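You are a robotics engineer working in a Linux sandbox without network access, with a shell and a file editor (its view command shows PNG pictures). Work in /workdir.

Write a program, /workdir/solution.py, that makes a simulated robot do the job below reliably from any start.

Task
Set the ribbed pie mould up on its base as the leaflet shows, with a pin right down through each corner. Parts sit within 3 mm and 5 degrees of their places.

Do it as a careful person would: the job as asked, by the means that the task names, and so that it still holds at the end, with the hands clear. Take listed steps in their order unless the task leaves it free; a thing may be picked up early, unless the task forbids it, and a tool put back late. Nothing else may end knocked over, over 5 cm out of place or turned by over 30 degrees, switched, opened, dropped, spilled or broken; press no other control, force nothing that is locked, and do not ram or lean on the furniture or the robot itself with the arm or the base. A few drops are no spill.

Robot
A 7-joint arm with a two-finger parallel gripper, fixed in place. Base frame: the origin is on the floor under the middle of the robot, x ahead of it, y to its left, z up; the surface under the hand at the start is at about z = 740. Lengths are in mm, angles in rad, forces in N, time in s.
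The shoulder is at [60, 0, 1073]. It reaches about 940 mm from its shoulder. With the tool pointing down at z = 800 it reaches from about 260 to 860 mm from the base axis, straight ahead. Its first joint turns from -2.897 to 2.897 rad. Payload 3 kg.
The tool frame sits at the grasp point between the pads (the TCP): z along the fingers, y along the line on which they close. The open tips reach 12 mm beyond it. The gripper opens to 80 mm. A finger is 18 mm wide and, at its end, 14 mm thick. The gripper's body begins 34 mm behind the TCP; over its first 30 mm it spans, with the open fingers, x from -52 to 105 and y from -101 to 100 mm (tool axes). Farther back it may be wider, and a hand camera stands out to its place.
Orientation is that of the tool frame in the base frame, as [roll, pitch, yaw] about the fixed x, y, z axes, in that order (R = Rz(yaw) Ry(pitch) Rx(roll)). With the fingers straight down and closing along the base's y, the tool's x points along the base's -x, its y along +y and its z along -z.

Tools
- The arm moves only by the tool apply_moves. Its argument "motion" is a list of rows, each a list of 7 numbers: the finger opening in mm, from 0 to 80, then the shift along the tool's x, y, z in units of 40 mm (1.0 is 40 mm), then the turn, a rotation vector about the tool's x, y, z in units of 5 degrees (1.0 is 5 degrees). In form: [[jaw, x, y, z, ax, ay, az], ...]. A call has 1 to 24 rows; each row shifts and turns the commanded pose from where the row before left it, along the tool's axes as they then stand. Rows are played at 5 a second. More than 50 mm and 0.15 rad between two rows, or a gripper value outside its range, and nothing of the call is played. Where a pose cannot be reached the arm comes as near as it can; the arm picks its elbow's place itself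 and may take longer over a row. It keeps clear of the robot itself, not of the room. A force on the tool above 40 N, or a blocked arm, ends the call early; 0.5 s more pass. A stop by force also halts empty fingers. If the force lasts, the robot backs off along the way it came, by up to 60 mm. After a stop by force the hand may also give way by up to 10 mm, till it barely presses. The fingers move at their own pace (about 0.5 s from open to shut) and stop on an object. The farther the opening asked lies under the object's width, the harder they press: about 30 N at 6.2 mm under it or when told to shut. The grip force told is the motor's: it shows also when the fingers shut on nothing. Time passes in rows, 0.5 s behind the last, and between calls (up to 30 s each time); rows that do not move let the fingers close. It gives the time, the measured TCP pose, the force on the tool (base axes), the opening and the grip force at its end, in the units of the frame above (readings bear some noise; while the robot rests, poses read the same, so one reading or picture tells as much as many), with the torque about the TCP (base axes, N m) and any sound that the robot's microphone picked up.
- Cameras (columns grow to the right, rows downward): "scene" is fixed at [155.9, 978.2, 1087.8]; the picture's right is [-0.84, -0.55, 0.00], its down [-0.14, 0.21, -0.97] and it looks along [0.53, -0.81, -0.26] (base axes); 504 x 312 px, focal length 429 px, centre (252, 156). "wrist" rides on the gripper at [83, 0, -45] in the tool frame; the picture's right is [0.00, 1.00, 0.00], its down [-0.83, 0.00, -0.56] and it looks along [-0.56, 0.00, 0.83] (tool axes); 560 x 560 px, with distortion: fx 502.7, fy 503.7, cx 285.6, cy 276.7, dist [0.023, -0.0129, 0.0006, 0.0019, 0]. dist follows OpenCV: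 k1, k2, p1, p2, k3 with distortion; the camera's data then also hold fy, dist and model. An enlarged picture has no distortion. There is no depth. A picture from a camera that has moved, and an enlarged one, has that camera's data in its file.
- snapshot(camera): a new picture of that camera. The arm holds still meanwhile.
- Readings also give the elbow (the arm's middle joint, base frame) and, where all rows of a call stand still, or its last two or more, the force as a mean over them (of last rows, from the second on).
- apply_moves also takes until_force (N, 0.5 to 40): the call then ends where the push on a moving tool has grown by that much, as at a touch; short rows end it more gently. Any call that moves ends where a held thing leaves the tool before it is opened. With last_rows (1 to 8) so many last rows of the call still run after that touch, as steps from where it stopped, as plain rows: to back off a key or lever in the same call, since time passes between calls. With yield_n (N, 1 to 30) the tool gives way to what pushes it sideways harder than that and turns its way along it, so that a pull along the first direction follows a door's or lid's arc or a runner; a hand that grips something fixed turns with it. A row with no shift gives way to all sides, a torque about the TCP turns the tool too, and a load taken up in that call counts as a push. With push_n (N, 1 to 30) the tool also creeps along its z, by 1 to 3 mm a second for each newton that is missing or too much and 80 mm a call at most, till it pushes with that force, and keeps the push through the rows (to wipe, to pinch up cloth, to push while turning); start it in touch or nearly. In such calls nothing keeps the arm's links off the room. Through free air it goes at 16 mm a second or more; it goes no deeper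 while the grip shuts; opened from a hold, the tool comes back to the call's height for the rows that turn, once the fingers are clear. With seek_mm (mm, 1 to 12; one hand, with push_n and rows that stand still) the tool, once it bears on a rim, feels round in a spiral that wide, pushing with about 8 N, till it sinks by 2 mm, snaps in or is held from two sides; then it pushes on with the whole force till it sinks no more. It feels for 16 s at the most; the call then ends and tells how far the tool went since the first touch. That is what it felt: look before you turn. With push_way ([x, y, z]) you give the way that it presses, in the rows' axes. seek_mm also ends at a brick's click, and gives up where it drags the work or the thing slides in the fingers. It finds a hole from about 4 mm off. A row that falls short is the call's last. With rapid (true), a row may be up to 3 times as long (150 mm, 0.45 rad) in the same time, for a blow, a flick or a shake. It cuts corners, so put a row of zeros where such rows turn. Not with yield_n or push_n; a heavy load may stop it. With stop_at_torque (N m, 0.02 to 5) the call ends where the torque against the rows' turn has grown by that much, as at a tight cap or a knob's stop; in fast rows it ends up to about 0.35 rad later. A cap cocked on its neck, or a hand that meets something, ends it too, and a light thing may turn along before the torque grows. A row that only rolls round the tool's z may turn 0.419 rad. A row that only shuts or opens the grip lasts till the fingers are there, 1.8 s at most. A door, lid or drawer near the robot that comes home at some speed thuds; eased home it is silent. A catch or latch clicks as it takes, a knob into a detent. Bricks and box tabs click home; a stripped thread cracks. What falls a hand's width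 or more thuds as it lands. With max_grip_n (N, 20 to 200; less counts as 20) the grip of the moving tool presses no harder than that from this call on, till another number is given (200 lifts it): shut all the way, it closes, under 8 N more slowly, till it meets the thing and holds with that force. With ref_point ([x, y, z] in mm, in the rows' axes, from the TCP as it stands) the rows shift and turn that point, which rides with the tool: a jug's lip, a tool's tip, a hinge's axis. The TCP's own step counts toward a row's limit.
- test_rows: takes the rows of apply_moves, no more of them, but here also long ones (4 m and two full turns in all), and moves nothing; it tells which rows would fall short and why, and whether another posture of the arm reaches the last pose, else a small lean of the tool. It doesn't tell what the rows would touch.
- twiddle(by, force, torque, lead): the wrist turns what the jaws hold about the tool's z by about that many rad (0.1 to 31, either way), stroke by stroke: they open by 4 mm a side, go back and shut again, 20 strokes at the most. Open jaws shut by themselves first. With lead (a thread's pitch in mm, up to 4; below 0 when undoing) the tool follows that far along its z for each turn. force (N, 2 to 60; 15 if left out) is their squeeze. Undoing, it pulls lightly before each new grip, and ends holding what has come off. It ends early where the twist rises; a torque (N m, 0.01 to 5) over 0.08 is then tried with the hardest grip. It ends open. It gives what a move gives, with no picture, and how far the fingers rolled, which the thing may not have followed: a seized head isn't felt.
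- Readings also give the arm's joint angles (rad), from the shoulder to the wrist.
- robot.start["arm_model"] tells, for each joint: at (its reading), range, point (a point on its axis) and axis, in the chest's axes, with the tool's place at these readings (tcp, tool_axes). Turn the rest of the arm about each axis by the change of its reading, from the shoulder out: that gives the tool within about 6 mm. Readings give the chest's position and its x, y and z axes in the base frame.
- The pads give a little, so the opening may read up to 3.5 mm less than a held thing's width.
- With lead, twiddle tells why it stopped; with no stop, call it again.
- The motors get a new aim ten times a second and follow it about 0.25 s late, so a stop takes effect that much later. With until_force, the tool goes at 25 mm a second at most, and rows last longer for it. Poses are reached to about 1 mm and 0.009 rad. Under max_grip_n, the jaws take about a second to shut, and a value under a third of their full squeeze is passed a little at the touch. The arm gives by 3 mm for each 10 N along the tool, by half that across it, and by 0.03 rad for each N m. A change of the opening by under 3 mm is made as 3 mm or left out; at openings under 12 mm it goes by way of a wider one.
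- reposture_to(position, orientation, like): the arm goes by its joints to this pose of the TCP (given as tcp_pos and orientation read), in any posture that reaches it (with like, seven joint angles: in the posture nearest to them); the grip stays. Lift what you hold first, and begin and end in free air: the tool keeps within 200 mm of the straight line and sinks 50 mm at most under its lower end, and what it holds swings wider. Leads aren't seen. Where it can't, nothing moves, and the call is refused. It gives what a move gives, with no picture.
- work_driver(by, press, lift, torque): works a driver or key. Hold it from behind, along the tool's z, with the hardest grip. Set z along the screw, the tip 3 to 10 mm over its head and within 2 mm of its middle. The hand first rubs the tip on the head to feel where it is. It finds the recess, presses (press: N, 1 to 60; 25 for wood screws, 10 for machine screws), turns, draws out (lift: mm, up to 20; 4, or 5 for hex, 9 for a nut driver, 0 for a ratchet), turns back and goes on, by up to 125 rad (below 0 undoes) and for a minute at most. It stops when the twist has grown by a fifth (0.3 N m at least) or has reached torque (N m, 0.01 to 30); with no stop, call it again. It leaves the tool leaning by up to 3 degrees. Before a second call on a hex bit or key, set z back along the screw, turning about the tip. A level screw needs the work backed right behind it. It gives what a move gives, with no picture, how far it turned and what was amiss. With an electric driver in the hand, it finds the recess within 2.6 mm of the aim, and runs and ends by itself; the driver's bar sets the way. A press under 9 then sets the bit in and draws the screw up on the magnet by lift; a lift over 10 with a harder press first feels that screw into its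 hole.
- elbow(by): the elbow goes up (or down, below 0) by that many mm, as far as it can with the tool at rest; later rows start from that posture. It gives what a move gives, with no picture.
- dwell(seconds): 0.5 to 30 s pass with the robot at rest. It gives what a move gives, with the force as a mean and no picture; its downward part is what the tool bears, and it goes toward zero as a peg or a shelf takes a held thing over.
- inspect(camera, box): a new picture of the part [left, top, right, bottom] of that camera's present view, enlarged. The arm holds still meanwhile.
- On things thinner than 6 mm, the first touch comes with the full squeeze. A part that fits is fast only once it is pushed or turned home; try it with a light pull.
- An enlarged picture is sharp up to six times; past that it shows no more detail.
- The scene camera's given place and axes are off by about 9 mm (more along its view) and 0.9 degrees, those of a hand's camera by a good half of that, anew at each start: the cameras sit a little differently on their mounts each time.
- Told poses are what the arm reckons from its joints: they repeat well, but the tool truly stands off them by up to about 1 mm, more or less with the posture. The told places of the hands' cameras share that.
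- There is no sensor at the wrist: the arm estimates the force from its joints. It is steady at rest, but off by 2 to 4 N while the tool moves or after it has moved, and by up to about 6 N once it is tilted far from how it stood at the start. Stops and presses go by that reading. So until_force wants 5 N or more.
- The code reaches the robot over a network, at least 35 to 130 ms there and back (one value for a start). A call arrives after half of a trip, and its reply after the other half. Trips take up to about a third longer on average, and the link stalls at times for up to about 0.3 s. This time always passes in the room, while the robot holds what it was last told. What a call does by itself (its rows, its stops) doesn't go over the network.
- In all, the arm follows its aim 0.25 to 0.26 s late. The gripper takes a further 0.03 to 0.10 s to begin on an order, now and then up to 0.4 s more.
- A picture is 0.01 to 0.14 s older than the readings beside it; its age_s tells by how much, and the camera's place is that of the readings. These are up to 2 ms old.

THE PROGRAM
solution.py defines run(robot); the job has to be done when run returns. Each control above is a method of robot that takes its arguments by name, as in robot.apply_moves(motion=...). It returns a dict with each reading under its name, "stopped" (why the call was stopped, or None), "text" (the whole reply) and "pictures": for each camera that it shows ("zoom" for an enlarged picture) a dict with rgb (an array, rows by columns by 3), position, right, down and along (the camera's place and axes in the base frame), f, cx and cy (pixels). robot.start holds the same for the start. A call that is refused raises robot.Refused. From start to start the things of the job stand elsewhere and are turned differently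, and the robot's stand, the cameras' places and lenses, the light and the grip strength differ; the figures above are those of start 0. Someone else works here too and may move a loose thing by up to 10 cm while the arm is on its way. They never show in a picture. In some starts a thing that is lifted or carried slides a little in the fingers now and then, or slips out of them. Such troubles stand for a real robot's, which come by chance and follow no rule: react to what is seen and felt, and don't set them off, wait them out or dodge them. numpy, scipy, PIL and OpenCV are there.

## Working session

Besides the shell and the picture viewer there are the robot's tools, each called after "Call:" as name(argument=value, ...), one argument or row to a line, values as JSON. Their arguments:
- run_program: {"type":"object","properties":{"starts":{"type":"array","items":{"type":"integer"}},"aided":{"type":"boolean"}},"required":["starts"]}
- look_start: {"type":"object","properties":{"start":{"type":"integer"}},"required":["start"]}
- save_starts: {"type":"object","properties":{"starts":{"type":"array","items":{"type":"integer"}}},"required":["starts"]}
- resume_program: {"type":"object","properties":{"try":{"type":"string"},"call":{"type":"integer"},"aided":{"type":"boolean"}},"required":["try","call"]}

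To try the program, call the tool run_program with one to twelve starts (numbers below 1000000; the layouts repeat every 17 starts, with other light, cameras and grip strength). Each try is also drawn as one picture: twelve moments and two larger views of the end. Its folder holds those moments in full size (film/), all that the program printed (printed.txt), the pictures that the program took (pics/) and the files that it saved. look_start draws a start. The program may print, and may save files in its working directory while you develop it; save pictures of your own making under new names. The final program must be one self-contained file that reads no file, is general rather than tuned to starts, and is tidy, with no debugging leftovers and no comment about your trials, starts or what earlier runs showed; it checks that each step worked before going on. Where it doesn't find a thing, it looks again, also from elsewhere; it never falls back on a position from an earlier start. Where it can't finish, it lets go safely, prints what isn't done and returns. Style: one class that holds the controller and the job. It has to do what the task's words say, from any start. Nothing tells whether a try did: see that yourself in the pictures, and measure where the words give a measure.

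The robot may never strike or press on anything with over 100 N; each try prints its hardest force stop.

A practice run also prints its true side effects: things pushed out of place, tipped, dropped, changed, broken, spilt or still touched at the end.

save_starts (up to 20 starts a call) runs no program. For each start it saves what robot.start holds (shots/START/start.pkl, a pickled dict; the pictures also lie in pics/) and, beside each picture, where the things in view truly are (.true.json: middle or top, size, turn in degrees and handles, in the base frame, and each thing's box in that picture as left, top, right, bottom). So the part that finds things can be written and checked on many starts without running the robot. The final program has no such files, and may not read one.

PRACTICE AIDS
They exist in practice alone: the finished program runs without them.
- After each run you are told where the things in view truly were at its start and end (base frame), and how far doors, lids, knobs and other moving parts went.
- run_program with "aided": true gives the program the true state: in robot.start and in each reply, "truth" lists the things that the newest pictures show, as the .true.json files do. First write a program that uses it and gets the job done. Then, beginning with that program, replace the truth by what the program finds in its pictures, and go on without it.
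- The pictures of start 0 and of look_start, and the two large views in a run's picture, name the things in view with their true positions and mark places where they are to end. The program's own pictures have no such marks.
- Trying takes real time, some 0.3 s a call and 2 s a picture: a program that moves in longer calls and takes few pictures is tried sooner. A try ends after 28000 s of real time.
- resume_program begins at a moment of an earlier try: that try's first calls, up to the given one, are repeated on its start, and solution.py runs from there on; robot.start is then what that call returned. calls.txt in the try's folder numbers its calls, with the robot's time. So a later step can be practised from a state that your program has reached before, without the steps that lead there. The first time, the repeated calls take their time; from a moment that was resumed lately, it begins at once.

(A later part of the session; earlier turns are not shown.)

```bash
cd /workdir && cat dev/p1_geom.py dev/p4_plan.py
```

```text
"""Sets the ribbed pie mould up on its base: two ends, two sides, then a pin through each corner.

Everything is measured with the hand camera, by fitting the edges of the known parts to its
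pictures.  Lengths are in mm and angles in rad; a pose is a 4 x 4 matrix in the base frame.
"""
from contextlib import suppress
from itertools import chain, product
from types import SimpleNamespace as Record

import cv2
import numpy as np
from scipy.ndimage import gaussian_filter1d, map_coordinates
from scipy.optimize import least_squares
from scipy.spatial.transform import Rotation

DEG = np.pi / 180
EX, EY, EZ = np.eye(3)
TABLE_Z = 740.0
SHOULDER = np.array([60.0, 0.0, 1073.0])
HAND_BOXES = [((-52, -101, -64), (105, 101, -34)), ((-70, -105, -230), (125, 105, -64))]
HAND_CORNERS = np.array([corner for low, high in HAND_BOXES for corner in product(*zip(low, high))])
FINGER_HALF, FINGER_TIP = 9.25, 12.0

# The base: origin under its middle, x along it.  The walls stand in its groove.
BASE_HALF, BASE_TOP, GROOVE_FLOOR = (114.8, 59.8), 8.0, 3.0
CORNER_X, CORNER_Y = 90.0, 36.0
# A wall: origin under the middle of its foot, x along it, a hinge tube at each end.
TUBE_R, SINK_R, BORE_R, SINK_DEPTH = 6.5, 4.25, 3.0, 1.25
WALL_TOP, BEAD_Z, BEAD_R, FOOT_HALF, FOOT_TOP = 61.8, 59.85, 1.8, 5.85, 1.35
# A pin: origin in the middle of its ring, z up, the ring in the x-z plane.
RING_R, WIRE_R, SHAFT_R, PIN_LENGTH, CONE_LENGTH, TIP_R = 8.8, 2.2, 2.4, 77.0, 5.0, 0.8
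# Gripped across its rim, the ring settles between the jaws askew by this angle.
RING_SKEW = 15 * DEG
# The pin holder: origin under its middle, x along its row of holes.
HOLDER_HALF, HOLDER_TOP, HOLDER_HOLES, RING_Z = (90.0, 25.0), 36.0, (-67.5, -22.5, 22.5, 67.5), 83.0
# The leaflet: origin in the middle of its lower edge, z up the leaning sheet, y toward its back.
SHEET_HALF, SHEET_HEIGHT, SHEET_LEAN = 210.0, 297.0, 26.8 * DEG


def box(half_x, half_y, bottom, top, x=0.0):
    return np.array([x - half_x, -half_y, bottom]), np.array([x + half_x, half_y, top])


def wall_kind(name, rank, span, half, tube, offsets):
    """span is the distance of the tubes from the middle, half that of the plate's ends, tube their heights."""
    boxes = [box(half, BEAD_R, 0, WALL_TOP), box(half, FOOT_HALF, 0, FOOT_TOP)]
    return Record(name=name, rank=rank, span=span, half=half, tube=tube,
                  boxes=boxes + [box(TUBE_R, TUBE_R, *tube, x) for x in (-span, span)],
                  thickness=2 * BEAD_R, offsets=offsets, heights=(50, 56, 62),
                  pitches=(0, 6, 12, 18), rolls=(0, 5, 10, 15, 20, 26),
                  width=WALL_TOP, middle=WALL_TOP / 2, foot=WALL_TOP / 2, rest=6.3)


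# Standing, a part is gripped across its thickness, at one of the offsets and heights, with one of the pitches and
# rolls (degrees).  Lying, it is gripped across its width at the z of its middle, which is then rest above the
# table and foot away from its lower end.
END = wall_kind("end", 0, CORNER_Y, 28.7, (0.0, 29.5), (0, 10, -10))
SIDE = wall_kind("side", 1, CORNER_X, 82.9, (30.6, WALL_TOP), (30, 20, 40, 50))
PIN = Record(name="pin", rank=2, half=0.0,
             boxes=[box(RING_R + WIRE_R, WIRE_R, -11, 11), box(SHAFT_R, SHAFT_R, -PIN_LENGTH, -11)],
             thickness=2 * WIRE_R, offsets=(0, 3, -3), heights=(3,), pitches=(0, 6, 12, 18), rolls=(0, 3, 6),
             width=2 * (RING_R + WIRE_R), middle=0.0, foot=PIN_LENGTH, rest=WIRE_R)
BASE = Record(name="base", boxes=[box(*BASE_HALF, 0, GROOVE_FLOOR)])
HOLDER = Record(name="pin holder", boxes=[box(*HOLDER_HALF, 0, HOLDER_TOP)])
LEAFLET = Record(name="leaflet", boxes=[box(SHEET_HALF, 1, 0, SHEET_HEIGHT)])


# ---------------------------------------------------------------- poses

def pose(position=(0, 0, 0), turn=(0, 0, 0)):
    """The pose at this position, turned by this rotation vector."""
    T = np.eye(4)
    T[:3, :3], T[:3, 3] = Rotation.from_rotvec(turn).as_matrix(), position
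    return T


def upright(position, yaw):
    return pose(position, (0, 0, yaw))


def lying(kind, position, yaw):
    """The pose of a part that lies flat with its middle at this position, its foot a right angle left of yaw."""
    return upright(position, yaw) @ pose(turn=(np.pi / 2, 0, 0)) @ pose((0, 0, -kind.middle))


def along_axis(position, axis):
    """The pose at this position with its z along the axis and its x level."""
    return upright(position, np.arctan2(axis[1], axis[0]) + np.pi / 2) @ pose(turn=(np.arccos(axis[2]), 0, 0))


def spun(T, width):
    """A pin's pose in the tool frame, turned about its shaft so that the ring lies between jaws of this width."""
    return T @ upright((0, 0, 0), np.arctan2(T[1, 1], T[1, 0]) - (width < RING_R + WIRE_R) * np.pi / 2)


def beside(T, half, point):
    """How far the point is outside the rectangle with these half sides round T, seen from above."""
    return length(np.maximum(np.abs(apply(inv(T), point)[..., :2]) - half, 0))


def middle_of(part):
    return apply(part.pose, (0, 0, part.kind.middle))


def lies(T):
    return T[2, 2] < 0.7


def inv(T):
    return np.linalg.inv(T)


def apply(T, points):
    return np.asarray(points, float) @ T[:3, :3].T + T[:3, 3]


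def shifted(T, by):
    return pose(by) @ T


def turn_of(T):
    return Rotation.from_matrix(T[:3, :3]).as_rotvec()


def yaw_of(T):
    return np.arctan2(T[1, 0], T[0, 0])


def wrap(angle, period=2 * np.pi):
    return (angle + period / 2) % period - period / 2


def length(v):
    return np.linalg.norm(v, axis=-1)


def unit(v):
    return v / np.maximum(length(v), 1e-9)[..., None]


def both_ways(values):
    return sorted({sign * value for value in values for sign in (1, -1)})


def level(angle):
    """The level unit vector in this direction."""
    return np.array([np.cos(angle), np.sin(angle), 0.0])


def hand(position, heading, pitch=0.0, roll=0.0):
    """The tool pointing down with its camera facing along heading; pitch turns the view downward."""
    return upright(position, heading) @ pose(turn=(0, np.pi, 0)) @ pose(turn=(roll, 0, 0)) @ pose(turn=(0, pitch, 0))


def lean_and_heading(T):
    """Splits a tool pose into its lean from straight down (a rotation vector) and its heading."""
    axis = np.cross(-EZ, T[:3, 2])
    lean = unit(axis) * np.arctan2(length(axis), -T[2, 2])
    return lean, wrap(yaw_of(pose(turn=-lean) @ T) + np.pi)


# ---------------------------------------------------------------- camera

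def camera_pose(picture):
    """The pose that is told for the camera of a picture."""
    axes = np.column_stack([picture["right"], picture["down"], picture["along"]])
    return pose(picture["position"], Rotation.from_matrix(axes).as_rotvec())


def view_of(picture, mount, camera, **state):
    """A picture with its lens, its pose (the told one, corrected by mount) and the state in which it was taken."""
    told = camera_pose(picture)
    return Record(rgb=np.asarray(picture["rgb"], np.float32), told=told, pose=told @ mount,
                  tool=told @ mount @ inv(camera), **state,
                  f=np.array([picture["f"], picture.get("fy", picture["f"])]),
                  c=np.array([picture["cx"], picture["cy"]]) - 0.5,
                  dist=np.asarray(picture.get("dist", np.zeros(5)), float))


def distort(view, q):
    k1, k2, p1, p2, k3 = view.dist
    x, y = np.moveaxis(np.clip(q, -1.2, 1.2), -1, 0)
    r2 = x * x + y * y
    gain = r2 * (k1 + r2 * (k2 + r2 * k3))
    return q + np.stack([x * gain + 2 * p1 * x * y + p2 * (r2 + 2 * x * x),
                         y * gain + p1 * (r2 + 2 * y * y) + 2 * p2 * x * y], -1)


def project(view, points):
    q = (points - view.pose[:3, 3]) @ view.pose[:3, :3]
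    return distort(view, q[..., :2] / np.maximum(q[..., 2:], 1e-3)) * view.f + view.c


def rays(view, pixels):
    seen = (np.asarray(pixels, float) - view.c) / view.f
    q = seen
    for _ in range(4):
        q = q + seen - distort(view, q)
    return unit(np.concatenate([q, np.ones_like(q[..., :1])], -1) @ view.pose[:3, :3].T)


def on_plane(view, pixels, z):
    """Where the rays of these pixels come down to the height z."""
    d, eye = rays(view, pixels), view.pose[:3, 3]
    return eye + d * ((z - eye[2]) / np.minimum(d[..., 2], -1e-3))[..., None]


def inside(view, pixels, margin=0):
    return np.all((pixels >= margin) & (pixels <= np.array(view.rgb.shape[1::-1]) - 1 - margin), -1)


def sample(image, pixels):
    """The image's channels at these pixels."""
    at = [pixels[..., 1], pixels[..., 0]]
    return np.stack([map_coordinates(image[..., k], at, order=1, mode="nearest") for k in range(image.shape[2])], -1)


def behind_box(eye, points, low, high):
    """Which of the points the box hides from the eye."""
    d = points - eye
    d = np.where(np.abs(d) < 1e-9, 1e-9, d)
    a, b = (np.asarray(low) - eye) / d, (np.asarray(high) - eye) / d
    enter, leave = np.minimum(a, b).max(-1), np.maximum(a, b).min(-1)
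    return (enter < leave) & (enter < 1) & (leave > 0)


def finger_boxes(opening):
    """The fingers as boxes (low corner, high corner) in the tool frame."""
    y = opening / 2
    parts = [((-10, y, -8), (10, y + 15, 12)), ((-12, y, -20), (12, y + 22, -8)), ((-13, y, -40), (13, y + 28, -20))]
    return parts + [((lo[0], -hi[1], lo[2]), (hi[0], -lo[1], hi[2])) for lo, hi in parts]


def behind_fingers(view, points):
    to_tool = inv(view.tool)
    eye, points = apply(to_tool, view.pose[:3, 3]), apply(to_tool, points)
    hidden = np.zeros(points.shape[:-1], bool)
    for low, high in finger_boxes(view.opening):
        hidden |= behind_box(eye, points, np.array(low) - (1.5, 0.3, 1.5), np.array(high) + (1.5, 0.3, 1.5))
    return hidden


def behind_things(things, view, points, margin=0.7):
    """Which of the points these things hide in the view."""
    hidden = np.zeros(points.shape[:-1], bool)
    for thing in things:
        eye, local = apply(inv(thing.pose), view.pose[:3, 3]), apply(inv(thing.pose), points)
        for low, high in thing.kind.boxes:
            hidden |= behind_box(eye, local, low - margin, high + margin)
    return hidden


# ---------------------------------------------------------------- reach, room and paths

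HALF_TURN = upright((0, 0, 0), np.pi)
FLAT_PITCHES = (0, 15, -15, 28)
# A lying wall is scooped up with one pad, the jaws this far open and the hand leaning back by this angle.
SCOOP_OPENING, SCOOP_LEAN = 30.0, 18 * DEG
UPPER_ARM, FOREARM, WRIST_OFFSET, FLANGE, LEAST_BEND = 326.6, 392.8, 88.0, 207.0, -17 * DEG


def azimuth(point):
    return np.arctan2(point[1] - SHOULDER[1], point[0] - SHOULDER[0])


def polar(T):
    """A tool pose as [azimuth, radius, height, heading from the azimuth, lean], all seen from the shoulder."""
    lean, heading = lean_and_heading(T)
    around = azimuth(T[:3, 3])
    return np.r_[around, length((T[:3, 3] - SHOULDER)[:2]), T[2, 3], 45 * DEG + wrap(heading - around - 45 * DEG), lean]


def from_polar(q):
    T = pose(turn=q[4:]) @ hand((0, 0, 0), q[0] + q[3])
    T[:3, 3] = SHOULDER[0] + q[1] * np.cos(q[0]), SHOULDER[1] + q[1] * np.sin(q[0]), q[2]
    return T


def spare_reach(T):
    """About how many mm the tool is from the nearest limit of the arm's stretch or of the wrist's bend or roll."""
    way = T[:3, 3] - FLANGE * T[:3, 2] - SHOULDER
    along = way @ T[:3, 2]
    across = length(way - along * T[:3, 2]) - WRIST_OFFSET
    stretch = np.hypot(along, across)
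    at_wrist = np.arccos(np.clip((stretch ** 2 + FOREARM ** 2 - UPPER_ARM ** 2) / (2 * stretch * FOREARM), -1, 1))
    bend = np.arctan2(across, along) - at_wrist
    return min(715 - stretch, stretch - 235, 200 * (bend - LEAST_BEND), 2 * (160 - abs(polar(T)[3] / DEG - 45)))


def cloud(things):
    """Points all over these things."""
    points = [np.zeros((1, 3))]
    for thing in things:
        for low, high in thing.kind.boxes:
            axes = [np.linspace(a, b, 2 + int((b - a) / 10)) for a, b in zip(low, high)]
            points.append(apply(thing.pose, np.stack(np.meshgrid(*axes), -1).reshape(-1, 3)))
    return np.concatenate(points)


def gaps(T, boxes, points):
    """The distances of the points from boxes that are given in the frame T."""
    local = np.ascontiguousarray(apply(inv(T), points).T)
    squares = [sum((axis - axis.clip(a, b)) ** 2 for axis, a, b in zip(local, low, high)) for low, high in boxes]
    return np.sqrt(np.min(squares, 0)).T


def gap(T, boxes, points):
    return gaps(T, boxes, points).min()


def strain(T, opening, points, room=14.0):
    """0 for a pose with reach and room to spare; it grows as they dwindle, to infinity."""
    reach = spare_reach(T)
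    possible = reach > 0 and apply(T, HAND_CORNERS)[:, 2].min() > TABLE_Z + BASE_TOP + 2
    free = gap(T, HAND_BOXES + finger_boxes(opening), points) if possible else 0
    return np.inf if free < 2 else 8 * (max(0, 1 - reach / 20) ** 2 + max(0, 1 - free / room) ** 2)


def easiest(places, held, opening, points):
    """The place that the hand gets to most easily with a part held so: (strain, place)."""
    options = [(place.cost + sum(strain(shifted(place.pose, above * EZ) @ inv(held), opening, points) for above in (0, 80)),
                place) for place in places]
    return min(options, key=lambda option: option[0], default=(np.inf, None))


def straight(start, goal, step):
    """Poses on the straight line from start to goal, at most step mm apart."""
    change = inv(start) @ goal
    count = int(np.ceil(max(length(change[:3, 3]) / step, length(turn_of(change)) / 0.08, 1e-6)))
    return [start @ pose(change[:3, 3] * s, turn_of(change) * s) for s in np.arange(1, count + 1) / count]


def arched(start, goal, rise, pull):
    """Poses from start to goal; the hand crosses over rise mm above the higher one and pull mm nearer to the robot."""
    first, last = polar(start), polar(goal)
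    stations = np.array([first, first, last, last])
    stations[1:3, 2] = max(first[2], last[2]) + rise
    farthest = max(max(first[1], last[1]) - pull, 400)
    stations[1:3, 1] = np.minimum(stations[1:3, 1], farthest)
    poses = []
    for a, b in zip(stations, stations[1:]):
        d = b - a
        way = length(np.array([d[0] * max(a[1], b[1]), d[1], d[2]]))
        count = int(np.ceil(max(way / 42, (abs(d[0] + d[3]) + length(d[4:])) / 0.14)))
        poses += [from_polar(a + d * k / count) for k in range(1, count + 1)]
    return poses or [goal]


def grips(kind):
    """The ways to grip a standing part, the best first: its cost, the hand's pose on it, and its own in the hand."""
    ways = []
    for (i, offset), (j, height), pitch, roll in product(
            enumerate(kind.offsets), enumerate(kind.heights), both_ways(kind.pitches), both_ways(kind.rolls)):
        place = (-offset, 0, height)
        cost = 0.3 * i + 0.8 * j + abs(pitch) / 6 + abs(roll) / kind.rolls[1] * 0.6
        ways += [Record(cost=cost, hand=turn @ hand(place, 0, pitch * DEG, roll * DEG),
                        held=inv(hand(place, 0, pitch * DEG))) for turn in (np.eye(4), HALF_TURN)]
    return sorted(ways, key=lambda way: way.cost)


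def on_tips(point, heading, pitch):
    """The tool pose that has the lowest edge of the fingertips at this point."""
    return hand(point, heading, pitch * DEG) @ pose((6 * np.sign(pitch), 0, -FINGER_TIP))


def flat_grips(kind):
    """The same for a lying part: across a pin's ring, or between the foot and the bead of a wall.

    A pin's pose in the hand leaves its skew out, since it is the hand that has to be square to the base's edge.
    """
    offsets, skews = ((0,), both_ways([RING_SKEW])) if kind is PIN else (both_ways(np.arange(0, kind.half - 15, 10)), (0,))
    ways, depth = [], min(kind.rest - 1, 2.5)
    for offset, skew, heading, pitch in product(offsets, skews, (0, np.pi), FLAT_PITCHES):
        T = inv(lying(kind, (0, 0, 0), 0)) @ on_tips((offset, 0, -depth), heading + (kind is PIN) * np.pi / 2, pitch)
        ways.append(Record(cost=abs(offset) / 25 + abs(pitch) / 8, hand=pose(turn=skew * EY) @ T, held=inv(T)))
    return sorted(ways, key=lambda way: way.cost)


def scoops(kind, edge, out, run, points):
    """Yields the ways to get a pad behind the bead of a wall that lies so far out from this point of the base's edge."""
    leaning = along_axis(edge, np.sin(SCOOP_LEAN) * out + np.cos(SCOOP_LEAN) * EZ)
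    grip = hand((-kind.offsets[0], 0, kind.heights[0]), 0)
    for turn in (np.eye(4), HALF_TURN):
        T = leaning @ turn @ grip
        lip = apply(T, (0, np.sign(T[:3, 1] @ out) * SCOOP_OPENING / 2, FINGER_TIP)) - edge
        poses = [shifted(T, (far - lip @ out) * out + (high - lip[2]) * EZ)
                 for far, high in ((WALL_TOP + run + 8, 3), (WALL_TOP, 3), (42, 46), (30, 37))]
        yield Record(hand=poses[0], held=inv(grip), cost=sum(strain(T, SCOOP_OPENING, points) for T in poses))


def keeps_off(things, points, by, room):
    """Whether the points, shifted along by, keep this room from the things; where they lack it, they have to gain it."""
    path = points + np.linspace(0, 1, 20)[:, None, None] * by
    distances = (gaps(thing.pose, thing.kind.boxes, path) for thing in things)
    return all(np.all(d >= np.minimum(room, d[0]) - 0.5) and np.all(d[-1] >= room) for d in distances)
```

```bash
cd /workdir && sed -n 1,520p dev/p5_job.py
```

```text
# ---------------------------------------------------------------- the job

ORDER = (END, SIDE, PIN)
GRASP_MARGIN, TIGHT_MARGIN, RELEASE_MARGIN = 20.0, 9.0, 12.0
MOST_SETBACKS, MOST_STEPS = 16, 90
# Strokes on a fallen pin: how far down its shaft they begin, their angle from it (degrees) and their length.
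RAKE_STROKES = [(17, 90, 22), (17, 90, 45), (17, 90, 70), (17, 90, 110), (17, 70, 50), (17, 70, 90), (17, 50, 35),
                (17, 50, 70), (17, 30, 60), (17, 30, 100), (40, 90, 35), (65, 90, 35)]


class MouldJob:
    """The controller and the job.  A step that goes wrong raises RuntimeError; the job then looks anew and goes on."""

    def __init__(self, robot):
        self.robot = robot
        self.note(robot.start)
        self.jaw = 80.0
        self.mount = np.eye(4)
        self.camera = inv(self.tool) @ camera_pose(robot.start["pictures"]["wrist"])
        self.base = self.leaflet = self.holder = self.held = self.warmth = self.last_seen = None
        self.table = TABLE_Z
        self.loose, self.fallen, self.homes, self.lifts, self.strokes = [], [], [], [], []
        # A slot's place is where its part belongs, its pose where that was seen (None while empty), on the base.
        self.slots = [Record(kind=kind, place=upright(at, yaw), pose=None) for kind, at, yaw in (
            [(END, (x, 0, GROOVE_FLOOR), np.pi / 2) for x in (-CORNER_X, CORNER_X)]
            + [(SIDE, (0, y, GROOVE_FLOOR), 0) for y in (-CORNER_Y, CORNER_Y)]
            + [(PIN, (x, y, GROOVE_FLOOR + PIN_LENGTH), 0) for x in (-CORNER_X, CORNER_X) for y in (-CORNER_Y, CORNER_Y)])]

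    # ------------------------------------------------------------ what is known

    def fitted(self):
        return [slot for slot in self.slots if slot.pose is not None]

    def empty(self, kind):
        return [slot for slot in self.slots if slot.kind is kind and slot.pose is None]

    def lacks_walls(self):
        return bool(self.empty(END) or self.empty(SIDE))

    def at_hand(self, kind):
        return [part for part in self.loose if part.kind is kind]

    def unseen(self):
        """The kinds of which a part is not accounted for."""
        parts = self.loose + self.fallen + self.load()
        return [kind for kind in ORDER if sum(part.kind is kind for part in parts) < len(self.empty(kind))]

    def forget(self, part):
        self.last_seen = middle_of(part)
        self.loose, self.fallen = ([other for other in parts if other is not part] for parts in (self.loose, self.fallen))

    def around(self, but=None):
        """All that is known to stand or lie about, besides the mould."""
        return [thing for thing in self.loose + self.fallen + [self.holder, self.leaflet] if thing and thing is not but]

    def things(self, but=None):
        return self.around(but) + [Record(kind=slot.kind, pose=self.base @ slot.pose) for slot in self.fitted() if slot is not but]

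    def obstacles(self, but=None):
        return cloud(self.things(but) + ([] if self.base is None else [Record(kind=BASE, pose=self.base)]))

    def load(self):
        return [Record(kind=self.held.kind, pose=self.tool @ self.held.pose)] if self.held else []

    def off_base(self, point):
        return beside(self.base, BASE_HALF, point)

    def base_gap(self, part):
        """How far the middle line of a standing part's foot is from the base."""
        return self.off_base(apply(part.pose, line(-part.kind.half * EX, part.kind.half * EX, 12)[:, 0])).min()

    def slabs(self):
        """The flat things that a part may lie on, each with its half sides and the height of its top."""
        slabs = [Record(kind=BASE, pose=self.base, half=BASE_HALF, top=BASE_TOP)]
        if self.holder:
            slabs.append(Record(kind=HOLDER, pose=self.holder.pose, half=HOLDER_HALF, top=HOLDER_TOP))
        return slabs

    def floor(self, point, margin=SHAFT_R):
        """The highest place that a pin's point can come down on, within this margin of the point."""
        tops = [slab.top for slab in self.slabs() if beside(slab.pose, slab.half, point) < margin]
        return np.r_[point[:2], self.table + max(tops, default=0)]

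    def far_out(self, point):
        """A cost that grows as the point leaves the part of the table on which the things stood."""
        marks = [T[:3, 3] for T in self.homes + [thing.pose for thing in [self.leaflet] if thing]]
        marks += [apply(slab.pose, (x, y, 0)) for slab in self.slabs() for x, y in product(*(both_ways([h]) for h in slab.half))]
        hull = cv2.convexHull(np.float32(marks)[:, :2].copy())
        return (max(0, -cv2.pointPolygonTest(hull, (float(point[0]), float(point[1])), True)) / 40) ** 2

    # ------------------------------------------------------------ moving

    def note(self, reply):
        self.tool = pose(reply["tcp_pos"], Rotation.from_euler("xyz", reply["orientation"]).as_rotvec())
        self.opening, self.joints = reply["opening"], np.array(reply["joint angles"])

    def play(self, poses, **options):
        """Takes the tool through these poses; tells whether something stopped it."""
        steps = [inv(a) @ b for a, b in zip([self.tool] + poses, poses)]
        rows = [[self.jaw] + np.r_[step[:3, 3] / 40, turn_of(step) / (5 * DEG)].tolist() for step in steps]
        for first in range(0, len(rows), 24):
            reply = self.robot.apply_moves(motion=rows[first:first + 24], **options)
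            self.note(reply)
            if self.held and self.opening < 1.0:
                name, self.held, self.last_seen = self.held.kind.name, None, np.r_[self.tool[:2, 3], self.table]
                raise RuntimeError(f"the {name} slipped out of the fingers")
            if reply["stopped"]:
                return True
        return False

    def glide(self, goal, step=25.0, **options):
        return self.play(straight(self.tool, goal, step), **options)

    def rise(self, by, step=25.0, **options):
        return self.glide(shifted(self.tool, by * EZ), step, **options)

    def jaws(self, opening):
        self.jaw = opening
        self.play([self.tool] * 3)

    def travel(self, goal):
        """Goes to goal by the lowest path that keeps the hand and its load off everything; tells whether it got there."""
        points = self.obstacles()

        def room(T):
            free = gap(T, HAND_BOXES + finger_boxes(max(self.jaw, self.opening)), points)
            return min(free, gap(T @ self.held.pose, self.held.kind.boxes, points)) if self.held else free

        wanted = min(20, room(self.tool) - 2, room(goal) - 2)
        best, best_margin = None, -np.inf
        for rise, pull in sorted(product((0, 40, 90, 160), (0, 60, 130, 220)), key=sum):
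            poses = arched(self.tool, goal, rise, pull)
            margin = min(min(room(T) - wanted, spare_reach(T) - min(0, spare_reach(self.tool))) for T in poses)
            if margin > best_margin:
                best, best_margin = poses, margin
            if margin >= 0:
                break
        if self.play(best):
            raise RuntimeError("the hand was stopped on its way")
        if 2.5 < length(self.tool[:3, 3] - goal[:3, 3]) < 30:
            self.glide(goal)
        return length(self.tool[:3, 3] - goal[:3, 3]) < 5

    def reach(self, goal):
        if not self.travel(goal):
            raise RuntimeError("the arm did not get where it was sent")

    def straighten(self):
        """Brings the elbow back over the arm's plane, before its drift winds a joint up.  For an empty hand, high up."""
        like = self.joints.copy()
        like[[0, 2, 4]] = azimuth(self.tool[:3, 3]), 0, 0
        if abs(self.joints[2]) > 0.35 and not self.held:
            with suppress(self.robot.Refused):
                self.note(self.robot.reposture_to(position=self.tool[:3, 3].tolist(), like=like.tolist(),
                                                  orientation=Rotation.from_matrix(self.tool[:3, :3]).as_euler("xyz").tolist()))

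    def settle(self, goal, points, tolerance=0.35, shake=2.0):
        """Corrects the pose until these points of the tool frame are where goal puts them.

        The joints stick, so each correction comes down from a little aside.
        """
        for _ in range(6):
            error = apply(self.tool, points) - apply(goal, points)
            if length(error * (1, 1, 0.4)).max() < tolerance:
                return
            aside = shifted(goal, (shake, shake, 4)) @ upright((0, 0, 0), 0.01 * shake)
            self.play(straight(self.tool, aside, 25) + [shifted(goal, 3 * EZ), goal])

    def touch_down(self, goal, beyond=10.0, ease=1.0):
        """Comes down till it touches, at most so far beyond goal, and eases off; tells how high above goal it ends."""
        if (self.glide(shifted(goal, 8 * EZ), 10, until_force=10)
                or self.glide(shifted(goal, -beyond * EZ), 1.2, until_force=6)):
            self.rise(ease)
        return self.tool[2, 3] - goal[2, 3]

    # ------------------------------------------------------------ looking

    def look(self):
        picture = self.robot.snapshot(camera="wrist")["pictures"]["wrist"]
        return view_of(picture, self.mount, self.camera, opening=self.opening, load=self.load(), warmth=self.warmth)

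    def open_view(self):
        """Has empty fingers open wide on the next move."""
        if not self.held:
            self.jaw = 80.0

    def look_from(self, T):
        if self.travel(T):
            self.straighten()
        return self.look()

    def aimed(self, point, distance, heading, pitch):
        """The tool pose from which the camera looks at the point, over the top of what is held."""
        T = hand((0, 0, 0), heading, pitch * DEG)
        return shifted(T, point - apply(T @ self.camera, distance * (EZ - 0.2 * bool(self.held) * EY)))

    def look_at(self, point, distance, headings, pitches):
        """Takes a picture of the point from the first of these directions that is open."""
        self.open_view()
        points = self.obstacles()
        poses = [self.aimed(point, distance + more, heading, pitch)
                 for more in (0, 40, 90) for heading in headings for pitch in pitches]
        return self.look_from(min(poses, key=lambda T: strain(T, self.jaw, points, 30)))

    def look_down_at(self, point):
        return self.look_at(point, 340, [azimuth(point)], (14, 7, 0, -7))

    def look_across(self, T, height, distance, pitches):
        """Takes a picture of an oblong thing from one of its long sides."""
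        middle = T[:3, 3] + height * EZ
        headings = sorted((yaw_of(T) + turn for turn in (np.pi / 2, -np.pi / 2)),
                          key=lambda heading: abs(wrap(heading - azimuth(middle))))
        return self.look_at(middle, distance, headings, pitches)

    def look_round(self, point):
        """Takes three pictures of the point's surroundings, from unlike directions that hide little of them."""
        self.open_view()
        points, near = self.obstacles(), point + np.array(list(product(range(-40, 41, 10), range(-40, 41, 10), [0])))
        poses = [self.aimed(point, 280, azimuth(point) + turn * DEG, pitch)
                 for turn in range(-105, 196, 25) for pitch in (24, 10, -4)]
        eyes = np.array([(T @ self.camera)[:3, 3] for T in poses])
        costs = np.array([strain(T, self.jaw, points, 30) + 15 * behind_things(self.things(), Record(pose=pose(eye)), near).mean()
                          for T, eye in zip(poses, eyes)])
        chosen = []
        for _ in range(3):
            chosen.append(poses[costs.argmin()])
            costs += 10 * np.maximum(0, 1 - length(eyes - eyes[costs.argmin()]) / 200) ** 2
        return [self.look_from(T) for T in sorted(chosen, key=lambda T: polar(T)[3])]

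    def sweep(self, middle, stagger=0.0):
        """Yields pictures from high up, on a near and a far arc about this azimuth."""
        self.open_view()
        near = [(turn, 400, 12) for turn in (52, 18, -18, -52)]
        far = [(turn, 650, 5) for turn in (-44, -22, 0, 22, 44)]
        for turn, radius, pitch in near + far:
            heading = middle + (turn + stagger) * DEG
            yield self.look_from(hand(SHOULDER + radius * level(heading), heading, pitch * DEG))

    def find_base(self):
        """Seeks the empty base until a picture shows all of it."""
        start = azimuth(self.tool[:3, 3])
        for view in chain([self.look()], *(self.sweep(start + turn * DEG) for turn in (-20, 40, -80))):
            for patch in base_patches(view)[:2]:
                for _ in range(3):
                    if not 250 < length((patch.pose[:3, 3] - SHOULDER)[:2]) < 950:
                        break
                    close = self.look_at(patch.pose[:3, 3], 410, [azimuth(patch.pose[:3, 3])], (8, 0))
                    base = whole_base(close, self.table)
                    if base is not None:
                        self.warmth = table_warmth(close)
                        return base
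                    patch = (base_patches(close) or [patch])[0]
        raise RuntimeError("the base was not found")

    def calibrate(self):
        """Finds how the camera sits on the hand, from pictures that show the base in different places."""
        base = self.find_base()
        views, seats = [], []
        for self.jaw, turn, pitch, distance, aside in (
                (60, 0, 0, 410, 90), (30, -70, 8, 390, 0), (60, 0, 26, 350, -80),
                (30, 0, 12, 380, 90), (60, 70, 8, 390, -80), (30, 130, 22, 380, 0)):
            heading = azimuth(base[:3, 3]) + turn * DEG
            views.append(self.look_from(self.aimed(base[:3, 3] + aside * level(heading + np.pi / 2), distance, heading, pitch)))
            seats.append(inv(self.tool) @ views[-1].told)
        seat = pose(np.mean(seats, 0)[:3, 3], turn_of(np.mean(seats, 0)))
        for view in views:
            view.tool = view.told @ inv(seat)
        found = fit_mount(views, base)
        if not found:
            raise RuntimeError("the pictures of the base don't agree")
        self.mount, self.base = found
        self.camera, self.table = seat @ self.mount, self.base[2, 3]

    def note_walls(self, views):
        """Adds the standing walls in these pictures to the loose parts, in place of those thought to be there."""
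        screens = [thing for thing in (self.leaflet, self.holder) if thing]
        for kind in (END, SIDE):
            taken = [self.base @ slot.pose for slot in self.fitted() if slot.kind is kind]
            walls = [wall for height in (0, BASE_TOP) for wall in walls_in(views, kind, self.table + height, screens)
                     if (self.off_base(wall.pose[:3, 3]) > 0) == (height == 0)
                     and all(length(wall.pose[:2, 3] - T[:2, 3]) > 25 for T in taken)]
            walls = [wall for wall in walls if self.base_gap(wall) > 0 or self.measure_askew(wall)]
            known = [part for part in self.at_hand(kind)
                     if all(length(part.pose[:3, 3] - wall.pose[:3, 3]) > 18 for wall in walls)]
            self.loose = [part for part in self.loose if part.kind is not kind] + (walls + known)[:len(self.empty(kind))]

    def measure_askew(self, wall):
        """Measures a wall that stands on the base, and so may be tilted, from all round; tells whether it is there."""
        changes = [pose(higher * EZ, pitch * DEG * EY) for higher in (-6, 0, 6) for pitch in (-4, 0, 4)]
        changes += [pose(BEAD_Z * EZ, lean * DEG * EX) @ pose(-BEAD_Z * EZ) for lean in both_ways((8, 16, 24))]
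        others = [thing for thing in self.things() if length(thing.pose[:3, 3] - wall.pose[:3, 3]) > 18]
        found = best_fit(self.look_round(middle_of(wall)), wall_outline(wall.kind), wall.pose, changes,
                         (4, 4, 4, 0.06, 0.05, 0.03), (5, 3, 1.5, 0.8, 0.5), others=others)
        wall.pose = found.pose
        return found.support > 0.45

    def note_holder(self, views):
        """Takes the holder's place over from these pictures, with its pins; tells whether they show it."""
        holder = holder_in(views, self.table)
        if holder and self.holder:
            if holder.pose[:3, 0] @ self.holder.pose[:3, 0] < 0:
                holder.pose = holder.pose @ HALF_TURN
            self.move_holder(holder.pose)
        elif holder:
            self.holder = holder
            self.loose += [Record(kind=PIN, pose=holder.pose @ pose((x, 0, RING_Z))) for x in HOLDER_HOLES]
        return holder is not None

    def move_holder(self, T):
        change = T @ inv(self.holder.pose)
        for thing in [self.holder] + [pin for pin in self.at_hand(PIN) if self.off_base(pin.pose[:3, 3]) > 0]:
            thing.pose = change @ thing.pose

    def track_holder(self, view):
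        """Measures the holder; tells whether it is about where it was."""
        found = fit([view], holder_outline, self.holder.pose, (3, 3, 0.7, 0, 0, 0.02), (5, 2.5, 1.2), orange, self.load())
        if found.support > 0.4:
            self.move_holder(found.pose)
        return found.support > 0.4

    def count_pins(self):
        """Looks which pins stand in the holder."""
        view = self.look_across(self.holder.pose, 60, 290, (0, -6, 6))
        if not self.note_holder([view]):
            self.survey()
            view = self.look_across(self.holder.pose, 60, 290, (0, -6, 6))
            if not self.note_holder([view]):
                raise RuntimeError("the pin holder was not found")
        self.loose = [part for part in self.loose if part.kind is not PIN or self.off_base(part.pose[:3, 3]) == 0]
        self.loose += pins_in(view, self.holder)

    def note_pin_near(self, point):
        """Looks from all round for a fallen pin near this point."""
        found = fallen_pin(self.look_round(self.floor(point) + 5 * EZ), self.table, self.things())
        if found and found.support > 0.3:
            # The jaws are to close level, whichever way the ring has rolled.
            T = along_axis(found.pose[:3, 3], found.pose[:3, 2])
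            self.fallen.append(Record(kind=PIN, pose=T if lies(T) else T @ upright((0, 0, 0), np.pi / 2)))

    def note_fallen_pins(self, views):
        """Looks closer at the brass in these pictures that is no known pin."""
        found = [patch for view in views for patch in patches(view, stray_brass(view, self.things()), self.table + 10, 70, 1)]
        visited = []
        for patch in sorted(found, key=lambda patch: -patch.area):
            spot = patch.pose[:3, 3]
            if PIN in self.unseen() and len(visited) < 3 and all(length(spot - other) > 60 for other in visited):
                visited.append(spot)
                self.note_pin_near(spot)

    def note_fallen_walls(self, views):
        """Looks closer at what may be a wall that lies flat in these pictures."""
        def guesses_in(views):
            found = [part for view in views for kind in (END, SIDE) for part in lying_in(view, kind, self.table, self.things())]
            return sorted(found, key=lambda part: -part.likeness)

        guesses, visited = guesses_in(views), []
        for guess in guesses[:12]:
            spot = middle_of(guess)
            if (guess.kind in self.unseen() and len(visited) < 3 and all(length(spot - other) > 50 for other in visited)
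                    and fit_lying([guess.view], guess.kind, guess.pose, (6, 3, 1.5, 1), self.things()).support > 0.4):
                visited.append(spot)
                close = self.look_round(spot)
                near = [[part for part in parts if part.kind is kind and length(middle_of(part) - spot) < 70][:2]
                        for parts in (guesses, guesses_in(close)) for kind in (END, SIDE)]
                wall = fallen_wall(close, sum(near, []), self.things())
                if wall and all(length(middle_of(wall) - middle_of(other)) > 10 for other in self.fallen):
                    self.fallen = sorted(self.fallen + [wall], key=lambda part: -middle_of(part)[2])

    def note_all(self, views):
        self.note_holder(views)
        self.note_walls(views)
        if END in self.unseen() or SIDE in self.unseen():
            self.note_fallen_walls(views)
        if PIN in self.unseen():
            self.note_fallen_pins(views)

    def survey(self):
        """Looks the table over for the leaflet, the pin holder and the parts that are still needed."""
        for stagger in (0, 12, -30, 32):
            views = list(self.sweep(azimuth(self.base[:3, 3]), stagger))
            self.leaflet = leaflet_in(views) or self.leaflet
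            self.note_all(views)
            if not self.unseen():
                break
        self.homes = self.homes or [part.pose for part in self.loose if part.kind is not PIN]

    def seek(self):
        """Looks for the parts that are not accounted for: where one was last seen, then all over the table."""
        if self.last_seen is not None:
            if PIN in self.unseen() and self.holder:
                self.count_pins()
            if self.unseen():
                self.note_all([self.look_down_at(self.last_seen)])
        if self.unseen():
            self.survey()
        self.last_seen = None

    def track_base(self, view):
        """Measures the base, roughly with its walls, then by its own edges; tells whether it is about where it was."""
        rough = fit([view], mould_outline(self.fitted()), self.base, (3, 3, 0.7, 0, 0, 0.02), (4, 2.5, 1.5),
                    others=self.around() + self.load(), play=0.4)
        found = fit([view], base_outline, rough.pose, (1.5, 1.5, 0.5, 0, 0, 0.01), (4, 2, 1, 0.5),
                    others=self.things() + self.load(), play=0.1)
        edges = [np.abs(found.points[:, axis]) > BASE_HALF[axis] - 1 for axis in (0, 1)]
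        there = rough.support > 0.35 and all(found.hits[edge].sum() >= 0.3 * (edge.sum() - 8) for edge in edges)
        if there:
            self.base = found.pose
        return there

    def refind_base(self):
        """Seeks the base from above, round where it was."""
        old = self.base
        for aside in (0, 80, -80):
            view = self.look_down_at(old[:3, 3] + aside * level(azimuth(old[:3, 3]) + np.pi / 2))
            if self.track_base(view):
                return
            for patch in base_patches(view):
                yaw = yaw_of(old) + wrap(yaw_of(patch.pose) - yaw_of(old), np.pi)
                rough = upright((*patch.pose[:2, 3], self.table), yaw)
                self.base = fit([view], base_outline, rough, (20, 20, 1, 0, 0, 0.2), (25, 12, 6, 3)).pose
                if self.track_base(view):
                    return
            self.base = old
        raise RuntimeError("the base is no longer where it was")

    def seated(self, slot, view):
        """The pose on the base of the part that the picture shows in this slot, or None."""
        guess = self.base @ slot.place
        if slot.kind is PIN:
            found = ring_at(view, guess, (2, 1.5, 1.5, 0, 0, 0.15), self.load())
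            there = found.support > 0.3
        else:
            found = best_fit([view], wall_outline(slot.kind, BASE_TOP), guess, [pose((0, y, 0)) for y in (-1.2, 1.2)],
                             (1, 1, 0.3, 0.005, 0.005, 0.015), (2, 1, 0.5, 0.4), others=self.things(but=slot) + self.load())
            seen, bright = glint(view, found.pose, slot.kind)
            there = found.support + bright.sum() / (seen.sum() + 1) > 0.95
        return inv(self.base) @ found.pose if there and length(found.pose[:3, 3] - guess[:3, 3]) < 4 else None

    def check(self):
        """Looks whether all that was put in sits in its place, and measures it anew."""
        doubtful = self.fitted()
        for pitches in ((14, 6, 0), (0, -8), (26, 20)):
            view = self.look_across(self.base, 30, 290, pitches)
            if not self.track_base(view):
                self.refind_base()
                continue
            seats = [(slot, self.seated(slot, view)) for slot in doubtful]
            doubtful = [slot for slot, seat in seats
                        if seat is None or abs(wrap(yaw_of(seat) - yaw_of(slot.place), np.pi)) > 4 * DEG]
            for slot, seat in seats:
                slot.pose = slot.pose if seat is None else seat
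            if not doubtful:
                return view
        for slot in doubtful:
            slot.pose, self.last_seen = None, self.base[:3, 3]
        raise RuntimeError("not all parts sit where they were put")

    # ------------------------------------------------------------ picking a part up

    def open_slots(self, kind):
        """The empty slots, each either way round, as places for a part."""
        return [Record(pose=self.base @ slot.place @ turn, cost=0, slot=slot, on_base=slot.place @ turn)
                for slot in self.empty(kind) for turn in (np.eye(4), HALF_TURN)]

    def free_spots(self, kind):
        """Places where a part can stand and wait: where the walls stood, or the holder's empty holes."""
        if kind is PIN:
            spots = [self.holder.pose @ pose((x, 0, RING_Z)) for x in HOLDER_HOLES]
            points = cloud(self.at_hand(PIN) + self.fallen)
        else:
            spots = [T @ pose((0, aside, 0)) for T in self.homes for aside in (0, -50, 50)]
            points = self.obstacles()
        return [Record(pose=T @ turn, cost=self.far_out(T[:3, 3]) + max(0, 120 - room) / 20) for T in spots
                if (room := gap(T, kind.boxes, points)) > 15 for turn in (np.eye(4), HALF_TURN)]

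    def shows(self, kind, held):
        """Whether the camera sees the far tube of a wall that is held so."""
        mouth = apply(inv(self.camera) @ held, (-kind.span, 0, kind.tube[1]))
        return mouth[2] > 30 and -0.36 < mouth[1] / mouth[2] < 0.2

    def above_floor(self, T, opening):
        """Whether the fingertips can come down about as far as this pose has them."""
        tips = apply(T, list(product((-6, 6), both_ways([opening / 2, opening / 2 + 10]), [FINGER_TIP])))
        return all(tip[2] > self.floor(tip, 0.5)[2] - 2 for tip in tips)

    def plan_grip(self, parts, places, but=None):
        """Chooses one of these like parts, and a grip with which it can be taken and brought to one of the places."""
        kind, flat = parts[0].kind, lies(parts[0].pose)
        width = kind.width if flat or any(part is parts[0] for part in self.fallen) else kind.thickness
        clouds = [(part, self.obstacles(but or part), cloud([part])) for part in parts]
        best, least = None, np.inf
        for grip in flat_grips(kind) if flat else grips(kind):
            if grip.cost < least and (flat or kind is PIN or self.shows(kind, grip.held)):
                for (part, points, own), margin in product(clouds, (GRASP_MARGIN, TIGHT_MARGIN)):
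                    T, opening = part.pose @ grip.hand, min(80.0, width + margin)
                    total = grip.cost + (GRASP_MARGIN - margin) / 2 + strain(T, opening, points)
                    if total < least and gap(T, HAND_BOXES, own) > 5 and self.above_floor(T, opening):
                        total += sum(strain(shifted(T, by * EZ), opening, points) for by in (45, 90))
                        total += easiest(places, grip.held, width + RELEASE_MARGIN, points)[0]
                        if total < least:
                            best, least = Record(part=part, grip=grip, width=width, opening=opening, cost=total), total
        return best

    def remeasure(self, part):
        """Measures a loose part from close by, and makes sure that it is still there."""
        view = self.look()
        if lies(part.pose):
            found = fit_lying([view], part.kind, part.pose, (4, 2, 1, 0.5), self.things(but=part))
            there, part.pose = found.support > 0.3, found.pose
        elif part.kind is not PIN:
            found = best_fit([view], wall_outline(part.kind), part.pose, [pose(2.5 * level(k * np.pi / 4)) for k in range(8)],
                             (2, 2, 1.5, 0, 0, 0.02), (1.5, 0.8, 0.5, 0.4), others=self.things(but=part))
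            there, part.pose = found.support > 0.3, found.pose
        elif self.off_base(part.pose[:3, 3]) > 10:
            there = self.track_holder(view)
        else:
            on_base = inv(self.base) @ part.pose
            there, part.pose = self.track_base(view), self.base @ on_base
```

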